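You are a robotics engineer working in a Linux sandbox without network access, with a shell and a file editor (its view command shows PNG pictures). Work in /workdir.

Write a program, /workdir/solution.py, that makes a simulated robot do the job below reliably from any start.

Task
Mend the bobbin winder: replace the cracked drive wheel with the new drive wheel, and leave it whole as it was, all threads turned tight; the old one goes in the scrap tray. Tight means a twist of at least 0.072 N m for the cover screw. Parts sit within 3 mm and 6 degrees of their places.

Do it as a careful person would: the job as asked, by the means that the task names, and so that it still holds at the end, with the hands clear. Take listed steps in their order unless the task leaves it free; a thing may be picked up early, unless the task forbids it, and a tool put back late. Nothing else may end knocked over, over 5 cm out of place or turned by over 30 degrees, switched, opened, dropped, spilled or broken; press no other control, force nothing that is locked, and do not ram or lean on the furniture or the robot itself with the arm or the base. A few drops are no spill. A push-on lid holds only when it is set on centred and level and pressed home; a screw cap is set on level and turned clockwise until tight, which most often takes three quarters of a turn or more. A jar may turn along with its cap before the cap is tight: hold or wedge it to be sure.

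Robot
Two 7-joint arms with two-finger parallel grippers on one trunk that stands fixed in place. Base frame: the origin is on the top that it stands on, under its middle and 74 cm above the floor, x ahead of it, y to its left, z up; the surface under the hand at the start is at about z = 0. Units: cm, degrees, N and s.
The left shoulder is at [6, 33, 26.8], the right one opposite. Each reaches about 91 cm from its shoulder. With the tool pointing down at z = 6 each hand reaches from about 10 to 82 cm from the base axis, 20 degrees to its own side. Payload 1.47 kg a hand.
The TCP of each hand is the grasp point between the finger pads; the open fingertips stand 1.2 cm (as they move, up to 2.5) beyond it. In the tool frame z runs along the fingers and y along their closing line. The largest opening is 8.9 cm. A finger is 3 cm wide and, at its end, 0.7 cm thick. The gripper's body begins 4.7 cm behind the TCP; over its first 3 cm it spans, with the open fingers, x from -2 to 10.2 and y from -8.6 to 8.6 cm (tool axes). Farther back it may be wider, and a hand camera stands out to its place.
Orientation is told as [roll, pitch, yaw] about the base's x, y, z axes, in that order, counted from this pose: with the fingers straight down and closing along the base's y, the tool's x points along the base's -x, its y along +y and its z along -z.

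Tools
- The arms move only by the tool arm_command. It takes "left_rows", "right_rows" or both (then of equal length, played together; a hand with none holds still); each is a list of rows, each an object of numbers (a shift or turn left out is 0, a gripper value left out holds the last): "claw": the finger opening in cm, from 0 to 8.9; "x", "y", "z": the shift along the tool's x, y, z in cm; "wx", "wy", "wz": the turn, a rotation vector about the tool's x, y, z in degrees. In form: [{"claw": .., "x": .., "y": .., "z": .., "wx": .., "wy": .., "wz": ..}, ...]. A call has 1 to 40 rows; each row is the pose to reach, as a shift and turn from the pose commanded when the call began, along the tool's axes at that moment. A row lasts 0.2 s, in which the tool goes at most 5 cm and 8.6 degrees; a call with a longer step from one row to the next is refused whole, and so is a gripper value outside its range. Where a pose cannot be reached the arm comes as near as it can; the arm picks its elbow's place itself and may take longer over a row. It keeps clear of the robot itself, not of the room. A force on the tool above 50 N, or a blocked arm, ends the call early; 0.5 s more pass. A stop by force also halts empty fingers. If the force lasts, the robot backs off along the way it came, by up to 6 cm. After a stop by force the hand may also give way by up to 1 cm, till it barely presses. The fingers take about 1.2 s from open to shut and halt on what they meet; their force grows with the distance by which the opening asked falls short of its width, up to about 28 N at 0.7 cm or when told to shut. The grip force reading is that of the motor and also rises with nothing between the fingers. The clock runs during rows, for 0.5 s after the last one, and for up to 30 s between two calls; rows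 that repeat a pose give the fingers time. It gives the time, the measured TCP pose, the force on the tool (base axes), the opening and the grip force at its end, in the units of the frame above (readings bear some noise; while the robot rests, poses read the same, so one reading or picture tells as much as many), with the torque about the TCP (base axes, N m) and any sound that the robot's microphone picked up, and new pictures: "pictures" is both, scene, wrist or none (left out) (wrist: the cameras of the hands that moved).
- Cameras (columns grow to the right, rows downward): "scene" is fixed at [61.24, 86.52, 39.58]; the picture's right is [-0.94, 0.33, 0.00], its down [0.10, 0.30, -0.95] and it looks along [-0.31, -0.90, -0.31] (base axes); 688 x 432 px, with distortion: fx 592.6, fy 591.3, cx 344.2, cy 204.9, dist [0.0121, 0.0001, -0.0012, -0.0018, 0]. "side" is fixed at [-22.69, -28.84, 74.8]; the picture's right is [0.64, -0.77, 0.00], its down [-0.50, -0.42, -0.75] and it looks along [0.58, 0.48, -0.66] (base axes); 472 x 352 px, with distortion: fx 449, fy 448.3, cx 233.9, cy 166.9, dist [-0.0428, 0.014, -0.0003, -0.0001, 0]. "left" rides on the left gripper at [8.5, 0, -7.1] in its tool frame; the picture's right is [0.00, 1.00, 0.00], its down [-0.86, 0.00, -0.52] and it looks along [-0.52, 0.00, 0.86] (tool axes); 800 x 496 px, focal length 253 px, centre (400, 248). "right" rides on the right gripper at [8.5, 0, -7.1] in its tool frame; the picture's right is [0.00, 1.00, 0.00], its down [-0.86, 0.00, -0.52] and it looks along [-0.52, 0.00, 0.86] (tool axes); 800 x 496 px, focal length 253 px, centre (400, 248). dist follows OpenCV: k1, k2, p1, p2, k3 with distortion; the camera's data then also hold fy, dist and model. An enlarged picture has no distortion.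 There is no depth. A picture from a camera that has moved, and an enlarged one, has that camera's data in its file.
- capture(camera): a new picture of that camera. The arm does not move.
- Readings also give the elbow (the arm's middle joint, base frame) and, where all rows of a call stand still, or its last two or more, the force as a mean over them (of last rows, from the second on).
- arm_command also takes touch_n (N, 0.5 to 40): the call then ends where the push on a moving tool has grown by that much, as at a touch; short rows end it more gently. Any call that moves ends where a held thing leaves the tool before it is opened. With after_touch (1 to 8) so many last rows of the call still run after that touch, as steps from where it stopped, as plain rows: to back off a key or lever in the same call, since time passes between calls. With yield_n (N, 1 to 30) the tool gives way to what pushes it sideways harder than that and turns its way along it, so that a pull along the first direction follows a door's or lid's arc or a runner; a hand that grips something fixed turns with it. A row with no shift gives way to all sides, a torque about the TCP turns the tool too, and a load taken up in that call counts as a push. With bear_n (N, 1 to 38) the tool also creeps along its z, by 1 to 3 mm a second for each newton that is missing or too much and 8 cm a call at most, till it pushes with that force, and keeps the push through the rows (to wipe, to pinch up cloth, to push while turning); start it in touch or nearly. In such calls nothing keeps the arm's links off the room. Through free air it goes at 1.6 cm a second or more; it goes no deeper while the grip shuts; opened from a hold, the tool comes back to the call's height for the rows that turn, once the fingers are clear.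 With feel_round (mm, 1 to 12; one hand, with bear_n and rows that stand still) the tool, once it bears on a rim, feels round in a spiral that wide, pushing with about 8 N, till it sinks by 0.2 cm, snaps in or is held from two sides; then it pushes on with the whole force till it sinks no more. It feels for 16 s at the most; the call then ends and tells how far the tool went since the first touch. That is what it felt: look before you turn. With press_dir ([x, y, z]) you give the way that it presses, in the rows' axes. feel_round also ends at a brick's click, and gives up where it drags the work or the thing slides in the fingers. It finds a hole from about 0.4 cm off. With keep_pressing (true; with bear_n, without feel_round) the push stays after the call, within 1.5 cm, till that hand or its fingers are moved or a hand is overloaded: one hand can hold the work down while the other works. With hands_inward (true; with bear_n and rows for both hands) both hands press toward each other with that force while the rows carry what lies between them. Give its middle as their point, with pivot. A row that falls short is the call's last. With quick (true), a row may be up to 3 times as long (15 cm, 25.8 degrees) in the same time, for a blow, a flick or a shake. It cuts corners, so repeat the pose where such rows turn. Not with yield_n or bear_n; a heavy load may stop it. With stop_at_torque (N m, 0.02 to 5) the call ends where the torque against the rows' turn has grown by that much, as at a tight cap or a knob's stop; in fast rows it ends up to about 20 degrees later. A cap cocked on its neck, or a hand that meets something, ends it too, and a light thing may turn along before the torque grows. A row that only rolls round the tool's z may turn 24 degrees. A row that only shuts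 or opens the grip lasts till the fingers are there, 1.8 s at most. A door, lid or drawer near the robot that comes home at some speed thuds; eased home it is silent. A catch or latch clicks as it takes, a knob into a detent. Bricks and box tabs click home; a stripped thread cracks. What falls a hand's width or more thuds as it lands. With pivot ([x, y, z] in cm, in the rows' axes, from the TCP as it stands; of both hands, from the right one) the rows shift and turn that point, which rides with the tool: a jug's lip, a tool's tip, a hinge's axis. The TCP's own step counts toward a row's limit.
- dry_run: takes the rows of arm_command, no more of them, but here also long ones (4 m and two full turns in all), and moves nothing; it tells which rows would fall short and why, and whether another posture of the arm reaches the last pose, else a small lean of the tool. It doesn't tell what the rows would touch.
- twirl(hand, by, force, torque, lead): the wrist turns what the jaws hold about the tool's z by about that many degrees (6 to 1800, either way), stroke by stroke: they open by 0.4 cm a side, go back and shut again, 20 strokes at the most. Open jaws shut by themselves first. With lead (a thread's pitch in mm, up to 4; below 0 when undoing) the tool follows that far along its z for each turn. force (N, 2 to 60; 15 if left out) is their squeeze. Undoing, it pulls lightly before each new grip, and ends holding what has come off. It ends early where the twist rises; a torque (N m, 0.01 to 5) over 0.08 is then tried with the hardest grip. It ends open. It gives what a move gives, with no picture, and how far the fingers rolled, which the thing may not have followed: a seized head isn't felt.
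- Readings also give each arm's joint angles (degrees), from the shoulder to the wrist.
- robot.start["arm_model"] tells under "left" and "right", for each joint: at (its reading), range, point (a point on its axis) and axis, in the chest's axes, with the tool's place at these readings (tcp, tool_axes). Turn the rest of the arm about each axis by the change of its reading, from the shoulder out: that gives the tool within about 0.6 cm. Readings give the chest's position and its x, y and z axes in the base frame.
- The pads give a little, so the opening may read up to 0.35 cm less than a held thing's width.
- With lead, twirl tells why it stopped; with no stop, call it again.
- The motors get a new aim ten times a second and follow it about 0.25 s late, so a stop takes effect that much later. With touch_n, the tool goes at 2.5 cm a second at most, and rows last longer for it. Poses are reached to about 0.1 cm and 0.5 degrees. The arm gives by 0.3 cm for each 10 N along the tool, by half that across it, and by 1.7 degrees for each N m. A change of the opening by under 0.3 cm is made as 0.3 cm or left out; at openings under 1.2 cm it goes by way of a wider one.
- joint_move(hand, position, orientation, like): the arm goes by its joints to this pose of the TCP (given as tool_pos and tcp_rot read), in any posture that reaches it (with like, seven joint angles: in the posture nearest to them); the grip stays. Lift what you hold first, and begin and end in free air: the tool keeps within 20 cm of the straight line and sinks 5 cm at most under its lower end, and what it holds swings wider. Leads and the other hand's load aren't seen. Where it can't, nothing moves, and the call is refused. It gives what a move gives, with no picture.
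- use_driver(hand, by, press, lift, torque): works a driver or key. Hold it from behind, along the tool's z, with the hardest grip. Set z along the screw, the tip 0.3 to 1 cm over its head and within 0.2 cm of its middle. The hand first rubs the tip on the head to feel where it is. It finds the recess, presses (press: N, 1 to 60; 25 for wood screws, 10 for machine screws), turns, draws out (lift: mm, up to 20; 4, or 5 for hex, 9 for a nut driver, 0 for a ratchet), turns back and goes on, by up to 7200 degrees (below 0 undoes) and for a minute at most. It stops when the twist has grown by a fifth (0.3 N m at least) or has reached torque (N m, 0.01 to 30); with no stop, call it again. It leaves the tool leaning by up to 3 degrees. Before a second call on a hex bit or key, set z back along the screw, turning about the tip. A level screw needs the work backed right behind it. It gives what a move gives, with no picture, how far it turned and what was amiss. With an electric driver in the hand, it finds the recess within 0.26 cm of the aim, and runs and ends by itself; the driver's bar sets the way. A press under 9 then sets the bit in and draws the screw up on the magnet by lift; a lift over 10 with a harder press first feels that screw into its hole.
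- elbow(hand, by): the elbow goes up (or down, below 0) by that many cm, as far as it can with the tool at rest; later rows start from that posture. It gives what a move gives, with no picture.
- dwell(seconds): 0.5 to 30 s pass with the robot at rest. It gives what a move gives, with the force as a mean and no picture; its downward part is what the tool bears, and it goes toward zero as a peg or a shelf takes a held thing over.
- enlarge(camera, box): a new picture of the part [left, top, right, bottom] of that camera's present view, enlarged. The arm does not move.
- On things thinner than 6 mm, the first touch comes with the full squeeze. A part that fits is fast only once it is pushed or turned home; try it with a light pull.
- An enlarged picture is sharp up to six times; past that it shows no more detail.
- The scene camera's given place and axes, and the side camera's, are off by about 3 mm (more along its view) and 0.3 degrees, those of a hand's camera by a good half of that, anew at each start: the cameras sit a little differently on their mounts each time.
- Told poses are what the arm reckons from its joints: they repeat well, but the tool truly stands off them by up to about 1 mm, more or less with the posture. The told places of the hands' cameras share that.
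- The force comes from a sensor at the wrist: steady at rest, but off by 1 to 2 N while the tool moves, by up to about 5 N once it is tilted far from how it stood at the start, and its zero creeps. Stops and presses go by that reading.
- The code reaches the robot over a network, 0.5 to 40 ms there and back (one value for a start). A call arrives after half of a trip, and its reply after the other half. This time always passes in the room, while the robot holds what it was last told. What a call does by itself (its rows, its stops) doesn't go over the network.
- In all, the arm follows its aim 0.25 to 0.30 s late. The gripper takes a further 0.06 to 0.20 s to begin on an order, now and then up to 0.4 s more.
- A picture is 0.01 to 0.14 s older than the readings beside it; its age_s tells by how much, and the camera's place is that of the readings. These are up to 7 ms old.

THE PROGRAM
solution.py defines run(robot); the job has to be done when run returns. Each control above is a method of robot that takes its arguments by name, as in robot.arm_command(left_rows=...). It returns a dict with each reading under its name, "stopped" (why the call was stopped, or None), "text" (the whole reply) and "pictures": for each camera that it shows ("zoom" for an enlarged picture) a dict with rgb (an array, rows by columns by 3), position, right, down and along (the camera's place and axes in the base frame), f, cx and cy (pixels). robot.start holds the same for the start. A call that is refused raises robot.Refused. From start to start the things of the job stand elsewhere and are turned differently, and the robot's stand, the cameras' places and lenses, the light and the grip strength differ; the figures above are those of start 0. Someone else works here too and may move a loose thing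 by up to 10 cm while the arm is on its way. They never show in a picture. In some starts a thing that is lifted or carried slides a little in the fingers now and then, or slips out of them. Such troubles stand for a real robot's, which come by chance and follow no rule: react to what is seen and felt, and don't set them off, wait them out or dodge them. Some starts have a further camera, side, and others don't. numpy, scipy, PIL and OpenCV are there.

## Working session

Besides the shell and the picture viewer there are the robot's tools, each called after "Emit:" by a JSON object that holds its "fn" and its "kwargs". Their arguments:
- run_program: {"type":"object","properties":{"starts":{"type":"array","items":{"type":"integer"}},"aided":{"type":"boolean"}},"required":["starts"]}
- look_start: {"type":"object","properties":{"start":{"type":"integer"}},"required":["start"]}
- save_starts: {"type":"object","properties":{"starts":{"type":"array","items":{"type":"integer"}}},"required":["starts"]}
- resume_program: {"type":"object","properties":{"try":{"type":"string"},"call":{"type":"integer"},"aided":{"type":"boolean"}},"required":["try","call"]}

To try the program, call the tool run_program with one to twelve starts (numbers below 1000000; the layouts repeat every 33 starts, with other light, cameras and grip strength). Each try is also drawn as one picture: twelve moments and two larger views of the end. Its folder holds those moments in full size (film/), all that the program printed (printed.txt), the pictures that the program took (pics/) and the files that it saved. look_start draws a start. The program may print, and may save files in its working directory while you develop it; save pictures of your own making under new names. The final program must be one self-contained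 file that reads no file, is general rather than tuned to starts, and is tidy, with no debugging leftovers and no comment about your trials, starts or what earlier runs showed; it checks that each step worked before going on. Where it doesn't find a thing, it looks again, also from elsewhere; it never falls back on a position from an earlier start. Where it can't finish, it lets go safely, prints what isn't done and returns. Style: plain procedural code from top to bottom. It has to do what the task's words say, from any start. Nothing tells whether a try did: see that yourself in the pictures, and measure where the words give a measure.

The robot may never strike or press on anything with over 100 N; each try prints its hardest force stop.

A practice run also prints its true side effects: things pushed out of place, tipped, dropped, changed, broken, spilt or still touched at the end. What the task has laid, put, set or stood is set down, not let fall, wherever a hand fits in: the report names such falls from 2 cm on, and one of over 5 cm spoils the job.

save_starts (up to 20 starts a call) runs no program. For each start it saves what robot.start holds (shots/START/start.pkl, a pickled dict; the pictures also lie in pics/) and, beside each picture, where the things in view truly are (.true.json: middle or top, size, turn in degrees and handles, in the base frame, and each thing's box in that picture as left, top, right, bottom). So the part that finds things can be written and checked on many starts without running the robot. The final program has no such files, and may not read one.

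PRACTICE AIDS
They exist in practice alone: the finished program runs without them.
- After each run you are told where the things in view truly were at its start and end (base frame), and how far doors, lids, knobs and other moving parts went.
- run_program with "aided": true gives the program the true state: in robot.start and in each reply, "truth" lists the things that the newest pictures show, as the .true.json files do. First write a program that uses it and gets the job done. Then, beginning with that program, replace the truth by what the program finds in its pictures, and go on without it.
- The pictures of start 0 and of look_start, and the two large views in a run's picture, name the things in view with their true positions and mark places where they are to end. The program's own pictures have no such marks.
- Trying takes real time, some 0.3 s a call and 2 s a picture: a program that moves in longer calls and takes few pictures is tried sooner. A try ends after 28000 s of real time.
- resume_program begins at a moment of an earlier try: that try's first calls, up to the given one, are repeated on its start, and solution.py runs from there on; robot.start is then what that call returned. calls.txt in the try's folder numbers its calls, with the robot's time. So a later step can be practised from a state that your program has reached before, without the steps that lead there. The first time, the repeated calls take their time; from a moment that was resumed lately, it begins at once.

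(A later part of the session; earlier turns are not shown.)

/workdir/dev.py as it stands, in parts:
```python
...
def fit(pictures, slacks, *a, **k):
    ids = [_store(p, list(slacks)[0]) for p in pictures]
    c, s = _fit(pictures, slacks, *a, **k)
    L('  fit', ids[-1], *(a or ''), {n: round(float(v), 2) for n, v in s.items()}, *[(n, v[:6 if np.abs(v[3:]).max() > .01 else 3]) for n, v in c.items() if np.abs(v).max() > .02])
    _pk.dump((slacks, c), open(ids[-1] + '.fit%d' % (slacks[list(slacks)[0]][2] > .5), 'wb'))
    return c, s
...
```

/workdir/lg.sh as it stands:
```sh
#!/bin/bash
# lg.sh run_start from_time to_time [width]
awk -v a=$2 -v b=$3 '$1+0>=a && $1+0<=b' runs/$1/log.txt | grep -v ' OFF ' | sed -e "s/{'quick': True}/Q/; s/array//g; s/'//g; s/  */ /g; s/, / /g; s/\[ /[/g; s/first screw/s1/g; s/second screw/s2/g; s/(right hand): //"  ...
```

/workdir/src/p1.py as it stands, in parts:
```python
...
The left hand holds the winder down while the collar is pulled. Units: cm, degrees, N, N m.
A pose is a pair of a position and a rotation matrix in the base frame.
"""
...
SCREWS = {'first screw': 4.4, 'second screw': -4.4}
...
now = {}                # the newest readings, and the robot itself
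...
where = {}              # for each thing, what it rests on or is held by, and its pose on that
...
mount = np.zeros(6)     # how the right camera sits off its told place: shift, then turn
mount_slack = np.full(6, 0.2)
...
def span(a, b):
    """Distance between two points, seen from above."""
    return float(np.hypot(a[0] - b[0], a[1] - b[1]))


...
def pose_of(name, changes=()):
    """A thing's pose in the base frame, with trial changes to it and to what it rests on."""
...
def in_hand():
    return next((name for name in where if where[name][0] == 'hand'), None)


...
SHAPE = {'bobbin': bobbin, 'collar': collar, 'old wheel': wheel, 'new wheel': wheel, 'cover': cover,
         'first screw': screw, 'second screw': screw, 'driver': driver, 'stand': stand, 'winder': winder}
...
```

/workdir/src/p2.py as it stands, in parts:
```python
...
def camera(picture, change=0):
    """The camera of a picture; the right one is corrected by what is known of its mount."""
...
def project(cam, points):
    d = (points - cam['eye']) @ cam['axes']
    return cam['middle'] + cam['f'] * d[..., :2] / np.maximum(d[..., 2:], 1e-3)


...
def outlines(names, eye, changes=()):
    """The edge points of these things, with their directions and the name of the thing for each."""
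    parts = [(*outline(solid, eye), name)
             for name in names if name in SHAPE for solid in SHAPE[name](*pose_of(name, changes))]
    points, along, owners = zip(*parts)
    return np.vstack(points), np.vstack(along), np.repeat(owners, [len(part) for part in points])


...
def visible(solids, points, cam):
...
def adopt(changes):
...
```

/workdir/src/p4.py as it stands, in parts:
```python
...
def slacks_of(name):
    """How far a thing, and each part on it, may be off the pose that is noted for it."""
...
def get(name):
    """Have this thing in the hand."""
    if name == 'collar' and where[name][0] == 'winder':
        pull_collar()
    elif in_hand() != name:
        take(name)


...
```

```bash
cd /workdir && ./lg.sh 025_start2 55 72 200 | grep -v "unreach" | cut -c1-200; echo; ./lg.sh 025_start50 260 271 260 | grep -v "unreach"; ./lg.sh 025_start50 287 312 260 | grep -v "unreach"
```

```text
 56.5 #55 l 2 [7.44 -13.92 12.74] [-0.1 -45.0 -1.5] F [-0.3 0.1 0.8] T -0.01 w 0.0 el 51 J7 -37 
 58.6 #56 l 8 {touch_n: 4} [7.53 -13.95 11.17] [-0.1 -45.0 -1.5] F [-0.1 0.0 1.5] T 0.0 w 0.0 el 50 J7 -35 stopped in row 8 (left hand): TOUCH 
 61.1 #57 l 10 {bear_n: 30 keep_pressing: True} [7.49 -14.0 11.08] [0.1 -45.9 -1.3] F [1.8 11.8 30.3] T 0.04 w 0.0 el 50 J7 -35 
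 63.8 #60 r 9 Q [12.28 -15.49 21.07] [0.1 0.2 -161.6] F [0.0 0.3 0.3] T 0.0 w 4.89 el 44 J7 43 
 64.6 #61 elbow [-7.31 -53.39 43.99]
 64.6 #62 fit 010_winder [0. 0. 0.] {winder: 0.6 old wheel: 0.0 cover: 0.81 collar: 0.87 s1: 0.89 s2: 0.87 all: 0.82} (winder ([0.  -0.01 -0.  0.  0.  0.03]))
 64.6 #62 measured winder True [12.26 -15.51 -0. ] -49.6 [8.81 8.82] [(in winder [14.2 -17.8 5.5] -50.0 0) (ive wheel [24.4 -4.5 1.1] -119.0 0) (eel cover [12.2 -15.5 6.9] -50.0 0) (bobbin [31.3 -14.5
 65.9 #64 r 2 Q [12.22 -15.57 15.02] [0.3 0.1 -161.6] F [0.0 0.3 0.4] T 0.0 w 4.89 el 44 J7 43 
 66.8 #65 elbow [-7.01 -53.4 44.2]
 67.5 #66 r 1 [12.33 -15.4 12.8] [-0.1 0.2 -161.6] F [1.5 1.1 5.0] T -0.05 w 4.91 el 45 J7 43 
 68.6 #67 r 3 {touch_n: 5} [12.36 -15.27 12.52] [-0.4 0.5 -161.7] F [0.2 0.1 0.2] T 0.0 w 4.89 el 45 J7 43 stopped in row 3 the force on the tool changed by as much as was asked (hand on the other arm
 69.3 #68 l 1 [7.61 -13.96 12.42] [0.0 -45.0 -1.5] F [0.0 -0.2 1.0] T 0.01 w 0.0 el 51 J7 -37 
 70.3 #69 l 2 [-0.36 -13.59 16.17] [-0.2 -44.9 -1.5] F [0.3 0.1 0.6] T 0.0 w 0.0 el 51 J7 -35 
 70.3 #69 MISHAP <run_path>.Mishap: the fingers met something on the way to the collar
 70.3 #71 truth [(in winder [14.2 -17.8 5.5] -50.0 0) (ive wheel [24.4 -4.5 1.1] -119.0 0) (eel cover [12.2 -15.5 6.9] -50.0 0) (bobbin [31.3 -14.5 0.6] -69.0 0) (ver screw [9.4 -12.2 8.0] -50.0 0) (v
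 71.7 #72 r 1 [12.37 -15.26 12.54] [-0.4 0.4 -161.7] F [-0.1 0.2 -0.1] T 0.0 w 7.88 el 45 J7 43 

 260.0 #168 r 14 Q [8.31 -15.88 21.48] [0.0 -0.2 35.1] F [-0.5 -0.8 6.5] T -0.01 w 2.4 el 40 J7 -108 (held ([8.42 -15.87 9.25])) 
 260.8 #169 r 1 [8.32 -15.9 25.17] [0.1 -0.4 35.2] F [-0.3 0.8 -0.4] T -0.01 w 2.4 el 41 J7 -108 (held ([8.45 -15.85 12.94])) 
 260.8 #170 fit 017_winder [0. 0. 0.] {winder: 0.68 old wheel: 0.0 cover: 0.8 s1: 0.87 s2: 0.59 all: 0.75} (winder ([0.02 -0.01 -0.  -0.  -0.  -0.06])) (cover ([-0.01 0.01 -0.01 -0.  -0.  -0.02])) (s2 ([-0.01 -0.  -0.09]))
 260.8 #170 measured winder True [12.41 -17.74 0. ] -25.1 [9.32 9.55] [(in winder [15.1 -19.0 5.5] -25.0 0) (ive wheel [35.4 -14.0 1.1] -37.0 0) (eel cover [12.4 -17.8 7.0] -25.0 0) (bobbin [26.4 -7.7 0.6] -44.0 0) (ver screw [8.4 -15.9 8.5] 38.0 0) (ver screw
 260.8 #170 STEP driver seat ()
 265.1 #173 r 13 Q [46.66 -30.42 20.27] [0.0 0.1 -170.7] F [-0.5 1.3 -0.5] T 0.0 w 2.4 el 56 J7 6 (held ([46.62 -30.37 8.04])) 
 265.1 #174 fit 018_stand [0. 0. 0.] {stand: 0.95 all: 0.95} (stand ([-0.02 0.02 0.02 0.  0.  -0.05]))
 265.1 #174 measured stand True [46.61 -30.51 0.03] -50.8 [9.32 9.55] []
 266.9 #176 r 1 Q [46.72 -30.53 18.73] [0.0 0.1 -170.7] F [-0.8 1.5 -0.7] T 0.0 w 2.4 el 56 J7 5 (held ([46.68 -30.48 6.5 ])) 
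 266.9 #177 fit 019_driver [0. 0. 0.] {driver: 0.72 all: 0.72} (driver ([0.03 0.04 0.01 -0.08 -1.12 -0. ]))
 266.9 #177 fit 019_driver [0. 0. 0.] {driver: 0.75 all: 0.75} (driver ([-0.01 0.03 0.11 -0.02 -1.05 -0. ]))
 267.8 #178 r 1 [46.39 -30.55 17.24] [0.1 0.6 -170.7] F [-0.5 0.8 -0.9] T 0.01 w 2.4 el 56 J7 5 (held ([46.5  -30.54 5.01])) 
 268.6 #179 r 1 [46.43 -30.54 16.71] [0.1 0.6 -170.7] F [-0.6 0.9 -0.6] T 0.01 w 2.4 el 56 J7 5 (held ([46.54 -30.53 4.48])) 
 270.7 #180 r 8 {touch_n: 3} [46.48 -30.55 15.91] [0.1 0.6 -170.7] F [-0.4 1.0 0.5] T 0.0 w 2.4 el 56 J7 4 (held ([46.59 -30.54 3.68])) stopped in row 8 TOUCH 
 287.7 #192 r 7 {touch_n: 3} [46.65 -30.56 15.9] [-0.2 0.6 -170.6] F [-1.6 0.6 0.5] T 0.01 w 2.4 el 56 J7 2 (held ([46.75 -30.48 3.67])) stopped in row 7 TOUCH 
 287.7 #192 MISHAP <run_path>.Mishap: the driver does not go into its place
 287.7 #194 truth [(in winder [15.1 -19.0 5.5] -25.0 0) (ive wheel [35.4 -14.0 1.1] -37.0 0) (eel cover [12.4 -17.8 7.0] -25.0 0) (bobbin [26.4 -7.7 0.6] -44.0 0) (ver screw [8.4 -15.9 8.5] 38.0 0) (ver screw [16.4 -19.6 8.5] 85.0 0) (in collar [33.4 -33.8 0.5
 288.8 #195 r 2 [46.72 -30.53 20.91] [-0.3 0.9 -170.7] F [-0.7 0.8 -0.4] T 0.0 w 2.4 el 56 J7 5 (held ([46.88 -30.42 8.68])) 
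 289.8 #199 r 2 Q [46.43 -30.51 20.17] [0.2 0.7 169.2] F [-0.6 0.7 -0.6] T 0.01 w 2.4 el 56 J7 25 (held ([46.56 -30.56 7.94])) 
 289.8 #200 fit 020_stand [0. 0. 0.] {stand: 0.94 all: 0.94} (stand ([0.  -0.03 0.01 0.  0.  -0.01]))
 289.8 #200 measured stand True [46.61 -30.53 0.04] -50.8 [9.32 9.55] []
 290.7 #202 r 1 Q [46.41 -30.46 18.72] [0.2 0.7 169.3] F [-0.9 0.9 0.0] T 0.01 w 2.4 el 56 J7 24 (held ([46.54 -30.51 6.49])) 
 290.7 #203 fit 021_driver [0. 0. 0.] {driver: 0.8 all: 0.8} (driver ([-0.03 0.01 0.  0.02 -0.53 0. ]))
 290.7 #203 fit 021_driver [0. 0. 0.] {driver: 0.96 all: 0.96} (driver ([-0.  0.01 0.24 -0.04 0.65 -0. ]))
 291.7 #204 r 1 [46.63 -30.55 17.47] [-0.2 0.6 168.9] F [-0.4 0.4 -0.4] T 0.01 w 2.4 el 56 J7 23 (held ([46.75 -30.53 5. ])) 
 292.4 #205 r 1 [46.56 -30.52 16.88] [-0.2 0.6 168.8] F [-0.4 1.3 -0.2] T -0.01 w 2.4 el 56 J7 23 (held ([46.68 -30.5  4.41])) 
 294.4 #206 r 7 {touch_n: 3} [46.63 -30.53 15.84] [-0.2 0.5 169.3] F [-0.6 0.7 -0.5] T 0.01 w 2.4 el 56 J7 21 (held ([46.73 -30.5  3.37])) 
 297.5 #207 r 11 {touch_n: 6} [46.62 -30.48 13.01] [0.3 0.2 169.3] F [-0.4 0.6 0.6] T -0.01 w 2.4 el 56 J7 19 (held ([46.63 -30.55 0.54])) stopped in row 11 TOUCH 
 298.9 #208 r 1 [46.61 -30.6 13.03] [0.3 0.1 169.3] F [-0.3 0.8 0.4] T 0.0 w 5.0 el 56 J7 19 
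 299.8 #209 r 2 [46.54 -30.59 19.03] [0.3 0.3 169.3] F [-0.6 1.0 0.6] T 0.0 w 5.0 el 56 J7 23 
 299.8 #209 STEP cover park ()
 303.6 #212 r 15 Q [12.4 -17.67 16.57] [0.0 0.0 154.7] F [-0.7 1.1 0.6] T 0.01 w 8.0 el 41 J7 90 
 304.5 #213 elbow [-5.3 -56.49 41.12]
 304.5 #214 fit 022_winder [0. 0. 0.] {winder: 0.61 old wheel: 0.0 cover: 0.94 s1: 0.83 s2: 0.86 all: 0.83} (winder ([-0.  -0.03 0.01 -0.  -0.  0.06])) (cover ([-0.  -0.  0.02 0.  -0.  0.01])) (s2 ([0.01 -0.  -0.17]))
 304.5 #214 measured winder True [12.41 -17.77 0.01] -25.0 [9.32 9.37] [(in winder [15.1 -19.0 5.5] -25.0 0) (ive wheel [35.4 -14.0 1.1] -37.0 0) (eel cover [12.4 -17.8 7.0] -25.0 0) (bobbin [26.4 -7.7 0.6] -44.0 0) (ver screw [8.4 -15.9 8.5] 38.0 0) (ver scre
 305.5 #216 r 1 Q [12.41 -17.78 14.24] [0.0 0.0 154.8] F [-0.3 0.7 0.5] T 0.01 w 8.0 el 41 J7 90 
 306.4 #217 elbow [-5.39 -56.5 41.01]
 307.3 #218 r 1 [12.49 -17.79 11.64] [0.1 0.1 154.9] F [-0.9 0.9 0.2] T 0.02 w 8.0 el 41 J7 79 
 308.3 #219 r 6 {touch_n: 5} [12.46 -17.69 11.44] [-0.1 0.0 154.8] F [-0.4 0.8 0.0] T 0.0 w 8.0 el 40 J7 75 
 310.2 #220 r 1 [12.43 -17.74 11.42] [-0.1 0.0 154.8] F [-0.5 1.2 0.0] T -0.01 w 0.56 el 40 J7 75 
 310.2 #220 MISHAP <run_path>.Mishap: the fingers did not close on the cover
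 310.2 #222 truth [(in winder [15.1 -19.0 5.5] -25.0 0) (ive wheel [35.4 -14.0 1.1] -37.0 0) (eel cover [12.4 -17.8 7.0] -25.0 0) (bobbin [26.4 -7.7 0.6] -44.0 0) (ver screw [8.4 -15.9 8.5] 38.0 0) (ver screw [16.4 -19.6 8.5] 85.0 0) (in collar [33.4 -33.8 0.5
 311.7 #223 r 1 [12.43 -17.74 11.41] [-0.1 0.0 154.8] F [-0.3 0.7 0.0] T 0.0 w 3.6 el 40 J7 75 
```

```bash
cd /workdir
cat > off2.py <<'EOF'
"""offline helpers for the dev layer's pkl files"""
import pickle, cv2, numpy as np, importlib.util, os, sys, glob
src=''.join(open(f'/workdir/src/p{i}.py').read() for i in (1,2,3,4))
import types; S=types.ModuleType('S'); exec(compile(src,'S','exec'),S.__dict__)
np.set_printoptions(precision=2, suppress=True, linewidth=200)
def load(f):
    p=pickle.load(open(f,'rb')); p['rgb']=cv2.imdecode(p['png'],1)
    S.where.clear(); S.where.update(p['where']); S.mount[:]=p['mount']; S.now.update(p['state']); S.mount_slack[:]=0
    return p
def overlay(p,names,changes=(),scale=1):
    im=cv2.resize(p['rgb'][...,::-1].copy(),None,fx=scale,fy=scale,interpolation=cv2.INTER_CUBIC)
    cam=S.camera(p); names=[n for n in names if n in S.SHAPE]
    if names:
        pts,_,_=S.outlines(names,cam['eye'],changes)
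        solids=[s for n in S.where if n in S.SHAPE for s in S.SHAPE[n](*S.pose_of(n,changes))]
        ok=S.visible(solids+p['fingers'],pts,cam)
        for x,y in S.project(cam,pts[ok]): cv2.circle(im,(int(round((x+.5)*scale-.5)),int(round((y+.5)*scale-.5))),1,(255,0,255),-1)
    return im
def truth(p,key): return [t for t in p.get('truth') or [] if key in t['name'] and 'centre' in t]
def sheet(ims,out,cols=2,w=640):
    ims=[cv2.resize(i,(w,int(i.shape[0]*w/i.shape[1])),interpolation=cv2.INTER_AREA) for i in ims]
    h=max(i.shape[0] for i in ims); ims=[cv2.copyMakeBorder(i,0,h-i.shape[0],0,0,0) for i in ims]
    while len(ims)%cols: ims.append(0*ims[0])
    cv2.imwrite(out,np.vstack([np.hstack(ims[i:i+cols]) for i in range(0,len(ims),cols)]))
EOF
cat > t1.py <<'EOF'
from off2 import *
for f in sorted(glob.glob('runs/025_start*/*_driver.pkl')):
    p=load(f)
    if S.in_hand()!='driver': continue
    t=truth(p,'screwdriver'); out=[]
    for z in (0,0.25,0.5,-0.25):
        c,s=S.fit([p],{'driver':(0.6,0.15,0.6,0.7,6,0)},np.array([0,0,z]))
        at,ax=S.pose_of('driver',c); mid=at+ax[:,2]*7.3
        out.append('%.2f z%+.2f t%+.1f %s'%(s['all'],c['driver'][2],c['driver'][4],(mid-t[0]['centre']) if t and z==0 else ''))
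    print(f[9:-11],' | '.join(out))
EOF
python3 t1.py
```

```text
start0/013 0.98 z-0.03 t+0.1 [ 0.07 -0.03  0.01] | 0.71 z+0.10 t+0.0  | 0.58 z+0.37 t+0.7  | 0.98 z-0.03 t+0.1 
start0/016 0.91 z-0.07 t-0.1 [ 0.06  0.03 -0.04] | 0.77 z+0.18 t-0.1  | 0.72 z+0.34 t-0.0  | 0.91 z-0.07 t-0.1 
start0/019 0.86 z-0.13 t-0.5 [ 0.06 -0.01  0.03] | 0.72 z+0.00 t-0.6  | 0.75 z+0.25 t+2.5  | 0.86 z-0.13 t-0.5 
start0/031 0.98 z-0.02 t-0.0 [-0.   -0.03 -0.04] | 0.98 z-0.02 t-0.0  | 0.64 z+0.48 t+0.3  | 0.98 z-0.02 t-0.0 
start0/034 0.77 z-0.09 t+0.7 [ 0.01 -0.14 -0.17] | 0.70 z+0.24 t+1.2  | 0.58 z+0.24 t-3.0  | 0.90 z-0.29 t+0.8 
start0/037 0.93 z-0.37 t-1.3 [ 0.05  0.01 -0.01] | 0.76 z+0.12 t+1.7  | 0.53 z+0.38 t-0.8  | 0.93 z-0.37 t-1.3 
start0/039 0.98 z-0.37 t-2.9 [-0.04 -0.    0.04] | 0.82 z+0.08 t+0.8  | 0.75 z+0.23 t-0.2  | 0.98 z-0.37 t-2.9 
start2/014 0.89 z-0.04 t-0.0 [0.01 0.05 0.05] | 0.73 z+0.11 t-0.0  | 0.59 z+0.46 t-0.2  | 0.89 z-0.04 t-0.0 
start2/017 0.95 z-0.11 t+0.1 [-0.01 -0.03 -0.01] | 0.79 z+0.24 t+0.3  | 0.81 z+0.32 t+0.4  | 0.95 z-0.11 t+0.1 
start2/020 0.95 z+0.14 t+0.1 [ 0.04 -0.04  0.  ] | 0.95 z+0.14 t+0.1  | 0.78 z+0.30 t+0.1  | 0.69 z-0.43 t-0.7 
start2/049 0.94 z-0.05 t+0.3 [ 0.06  0.02 -0.03] | 0.74 z+0.37 t+0.6  | 0.59 z+0.33 t-1.7  | 0.93 z-0.05 t+0.3 
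start2/052 0.95 z+0.18 t-0.1 [-0.03  0.06 -0.02] | 0.95 z+0.18 t-0.1  | 0.77 z+0.60 t+0.3  | 0.64 z-0.11 t-0.5 
start50/013 0.99 z-0.06 t-0.0 [0.02 0.07 0.05] | 0.99 z-0.06 t-0.0  | 0.98 z-0.05 t-0.0  | 0.99 z-0.06 t-0.0 
start50/016 0.96 z-0.10 t-0.2 [-0.01  0.04  0.01] | 0.96 z-0.10 t-0.2  | 0.69 z+0.04 t-0.2  | 0.96 z-0.10 t-0.2 
start50/019 0.75 z+0.11 t-1.1 [ 0.07 -0.01  0.2 ] | 0.98 z+0.26 t-0.7  | 0.98 z+0.26 t-0.7  | 0.66 z-0.22 t-1.3 
start50/021 0.96 z+0.24 t+0.7 [-0.02  0.01  0.05] | 0.96 z+0.24 t+0.7  | 0.96 z+0.24 t+0.7  | 0.67 z-0.26 t-0.2 
start50/034 0.97 z+0.17 t+0.3 [0.03 0.08 0.04] | 0.97 z+0.17 t+0.3  | 0.97 z+0.17 t+0.3  | 0.97 z+0.17 t+0.3 
start50/037 0.93 z-0.08 t+0.3 [ 0.03 -0.01  0.02] | 0.65 z+0.03 t+0.2  | 0.66 z+0.30 t+0.5  | 0.93 z-0.08 t+0.3 
start50/040 0.97 z+0.09 t-0.3 [0.03 0.01 0.06] | 0.97 z+0.09 t-0.3  | 0.97 z+0.09 t-0.3  | 0.97 z+0.09 t-0.3 
start50/046 0.98 z+0.25 t-0.9 [-0.03 -0.01  0.04] | 0.98 z+0.25 t-0.9  | 0.98 z+0.25 t-0.9  | 0.65 z-0.03 t-1.3 
start8/013 0.93 z+0.04 t+0.1 [-0.06  0.03  0.01] | 0.93 z+0.04 t+0.1  | 0.93 z+0.04 t+0.1  | 0.93 z+0.04 t+0.1 
start8/016 0.95 z-0.11 t-0.4 [ 0.06  0.06 -0.  ] | 0.77 z+0.07 t+0.9  | 0.77 z+0.31 t+2.6  | 0.95 z-0.11 t-0.4 
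start8/019 0.95 z-0.06 t+0.1 [ 0.01 -0.01 -0.08] | 0.95 z-0.06 t+0.1  | 0.82 z+0.33 t+2.9  | 0.95 z-0.06 t+0.1 
start8/089 0.92 z-0.00 t+0.1 [0.05 0.01 0.03] | 0.92 z-0.00 t+0.1  | 0.51 z+0.26 t-0.5  | 0.92 z-0.00 t+0.1 
start8/092 0.95 z-0.12 t+0.3 [0.03 0.04 0.03] | 0.95 z-0.12 t+0.3  | 0.67 z+0.00 t+0.3  | 0.95 z-0.12 t+0.3 
start8/095 0.92 z-0.11 t-0.0 [ 0.03 -0.04  0.  ] | 0.92 z-0.11 t-0.0  | 0.51 z+0.23 t+0.3  | 0.92 z-0.11 t-0.0 
start8/098 0.98 z-0.15 t-0.3 [-0.01  0.   -0.01] | 0.98 z-0.15 t-0.3  | 0.98 z-0.15 t-0.3  | 0.98 z-0.15 t-0.3 
start8/101 0.98 z-0.15 t-0.4 [-0.03 -0.    0.02] | 0.98 z-0.15 t-0.4  | 0.70 z+0.01 t-0.3  | 0.98 z-0.15 t-0.4 
start8/104 0.98 z-0.20 t+0.3 [-0.03 -0.03  0.04] | 0.74 z-0.00 t+0.4  | 0.50 z+0.47 t-0.9  | 0.98 z-0.20 t+0.3 
```

```bash
cd /workdir && cat > t2.py <<'EOF'
from off2 import *
n=0
for f in sorted(glob.glob('runs/025_start*/*_winder.pkl')):
    p=load(f)
    if S.where.get('first screw',[0])[0]!='winder' or S.in_hand()!='driver': continue
    w=truth(p,'winder'); ts=truth(p,'screw'); ts=[t for t in ts if 'driver' not in t['name']]
    if not w or w[0]['tilt']>1 or S.span(truth(p,'cover')[0]['centre'],S.pose_of('winder')[0])>.5: continue
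    sl=S.slacks_of('winder'); c,s=S.fit([p],sl); S.adopt(c); out=[]
    for name in S.SCREWS:
        t=min(ts,key=lambda t:S.span(t['centre'],S.pose_of(name)[0]))
        d=S.span(p['position'],S.pose_of(name)[0])
        o='%.1f/%d d%.0f:'%(t['centre'][2]+.8,t['tilt'],d)
        for z in (8.8,9.25):
            S.where[name]=('winder',np.array([S.SCREWS[name],0,z]),S.LEVEL)
            c,s=S.fit([p],{name:(0.03,0.03,0.1,0,0,0)},reaches=(.2,.12,.07,.04)); o+=' %.2f(%.2f)'%(z+c[name][2],s[name])
        out.append(o)
    print(f[14:-11],' | '.join(out))
EOF
python3 t2.py
```

```text
0/012 8.8/0 d8: 8.82(0.75) 9.24(0.62) | 8.8/0 d5: 8.78(0.79) 9.27(0.58)
0/014 9.3/0 d9: 8.77(0.66) 9.26(0.86) | 8.8/0 d14: 8.82(0.89) 9.30(0.42)
0/015 8.8/0 d17: 8.80(0.00) 9.25(0.00) | 8.8/0 d9: 8.81(0.78) 9.20(0.70)
0/017 9.3/0 d8: 8.80(0.62) 9.29(0.87) | 9.3/0 d9: 8.83(0.43) 9.26(0.79)
0/030 9.3/0 d9: 8.84(0.65) 9.24(0.68) | 9.3/0 d5: 8.80(0.65) 9.24(0.53)
0/032 8.8/0 d8: 8.75(0.87) 9.26(0.65) | 9.3/0 d17: 8.80(0.92) 9.24(0.83)
0/033 9.3/0 d17: 8.80(0.00) 9.25(0.00) | 9.3/0 d9: 8.85(0.60) 9.27(0.84)
0/035 8.8/0 d13: 8.78(0.86) 9.19(0.43) | 8.8/0 d9: 8.72(0.78) 9.28(0.45)
2/013 8.8/0 d9: 8.81(0.84) 9.17(0.59) | 8.8/0 d10: 8.84(0.89) 9.20(0.52)
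2/015 9.3/0 d8: 8.78(0.52) 9.27(0.78) | 8.8/0 d9: 8.84(0.78) 9.20(0.59)
2/016 9.3/0 d16: 8.79(0.63) 9.26(0.87) | 8.8/0 d9: 8.78(0.81) 9.28(0.61)
2/018 9.3/0 d13: 8.87(0.59) 9.31(0.89) | 9.3/0 d9: 8.79(0.65) 9.28(0.74)
2/048 9.3/0 d8: 8.84(0.61) 9.24(0.90) | 9.3/0 d10: 8.78(0.44) 9.22(0.68)
2/050 8.8/0 d9: 8.82(0.78) 9.23(0.54) | 9.3/0 d4: 8.77(0.60) 9.25(0.63)
2/051 8.8/0 d16: 8.80(0.94) 9.22(0.32) | 9.3/0 d9: 8.78(0.62) 9.26(0.79)
50/012 8.8/0 d8: 8.80(0.89) 9.20(0.58) | 8.8/0 d13: 8.84(0.94) 9.24(0.40)
50/014 9.3/0 d9: 8.80(0.61) 9.31(0.77) | 8.8/0 d6: 8.80(0.77) 9.27(0.55)
50/015 9.3/0 d14: 8.80(0.65) 9.29(0.77) | 8.8/0 d8: 8.78(0.86) 9.17(0.62)
50/017 9.3/0 d15: 8.84(0.49) 9.32(0.90) | 9.3/0 d9: 8.78(0.46) 9.25(0.79)
50/033 9.3/0 d9: 8.85(0.65) 9.23(0.82) | 9.3/0 d13: 8.86(0.56) 9.24(0.49)
50/035 8.8/0 d8: 8.75(0.81) 9.27(0.47) | 9.3/0 d16: 8.78(0.54) 9.19(0.60)
50/036 8.8/0 d14: 8.79(0.87) 9.22(0.42) | 9.3/0 d9: 8.75(0.56) 9.27(0.86)
50/038 8.8/0 d17: 8.78(0.94) 9.25(0.00) | 8.8/0 d9: 8.76(0.79) 9.22(0.48)
50/039 8.8/0 d15: 8.80(0.92) 9.29(0.44) | 8.8/0 d9: 8.83(0.79) 9.22(0.60)
50/045 8.8/0 d12: 8.80(0.94) 9.25(0.37) | 8.8/0 d9: 8.85(0.90) 9.23(0.65)
8/012 8.8/0 d8: 8.79(0.82) 9.17(0.63) | 8.8/0 d17: 8.82(0.95) 9.27(0.62)
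8/014 9.3/0 d8: 8.82(0.52) 9.28(0.76) | 8.8/0 d3: 8.78(0.81) 9.23(0.81)
8/015 9.3/0 d6: 8.81(0.61) 9.25(0.73) | 8.8/0 d8: 8.83(0.81) 9.22(0.65)
8/017 9.3/0 d17: 8.80(0.00) 9.25(0.00) | 9.3/0 d8: 8.87(0.54) 9.18(0.78)
8/088 9.7/0 d8: 8.84(0.59) 9.25(0.63) | 9.5/67 d16: 8.78(0.40) 9.31(0.33)
8/090 8.8/0 d9: 8.79(0.62) 9.31(0.57) | 9.5/67 d12: 8.77(0.43) 9.23(0.32)
8/091 8.8/0 d9: 8.80(0.61) 9.23(0.47) | 9.5/67 d17: 8.82(0.50) 9.21(0.52)
8/093 8.8/0 d9: 8.83(0.68) 9.25(0.54) | 9.5/66 d9: 8.77(0.33) 9.24(0.48)
8/094 8.8/0 d9: 8.80(0.62) 9.27(0.44) | 9.5/66 d15: 8.82(0.30) 9.27(0.21)
8/096 8.8/0 d9: 8.85(0.67) 9.25(0.59) | 9.5/66 d14: 8.79(0.34) 9.27(0.16)
8/097 8.8/0 d9: 8.86(0.79) 9.25(0.57) | 9.5/66 d17: 8.80(0.00) 9.25(0.00)
8/099 8.8/0 d9: 8.80(0.68) 9.24(0.43) | 9.5/66 d13: 8.81(0.24) 9.28(0.21)
8/100 8.8/0 d9: 8.81(0.51) 9.24(0.54) | 9.5/66 d14: 8.79(0.32) 9.25(0.19)
8/102 8.8/0 d8: 8.82(0.46) 9.23(0.54) | 9.5/66 d15: 8.79(0.29) 9.23(0.27)
8/103 8.8/0 d8: 8.82(0.63) 9.20(0.81) | 9.5/66 d17: 8.77(0.48) 9.27(0.50)
8/105 8.8/0 d8: 8.80(0.79) 9.26(0.47) | 9.5/66 d3: 8.81(0.40) 9.24(0.37)
```

```bash
cd /workdir && cat > t3.py <<'EOF'
from off2 import *
ims=[]
for f,name in [('0/030','second screw'),('0/032','second screw'),('0/033','second screw'),('0/035','second screw'),('50/033','second screw'),('8/103','first screw'),('8/088','first screw'),('8/093','second screw')]:
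    p=load(f'runs/025_start{f}_winder.pkl'); c,s=S.fit([p],S.slacks_of('winder')); S.adopt(c)
    x,y=S.project(S.camera(p),S.pose_of(name)[0]).astype(int)
    im=cv2.copyMakeBorder(p['rgb'][...,::-1].copy(),60,60,60,60,0)[y:y+120,x:x+120]
    ims.append(cv2.resize(im,None,fx=2.5,fy=2.5,interpolation=cv2.INTER_CUBIC)); print(p['f'])
sheet(ims,'v/a.png',4,300)
EOF
python3 t3.py
```

```text
784.8
1020.9
1037.8
1265.8
1265.8
981.0
1004.6
981.0
```

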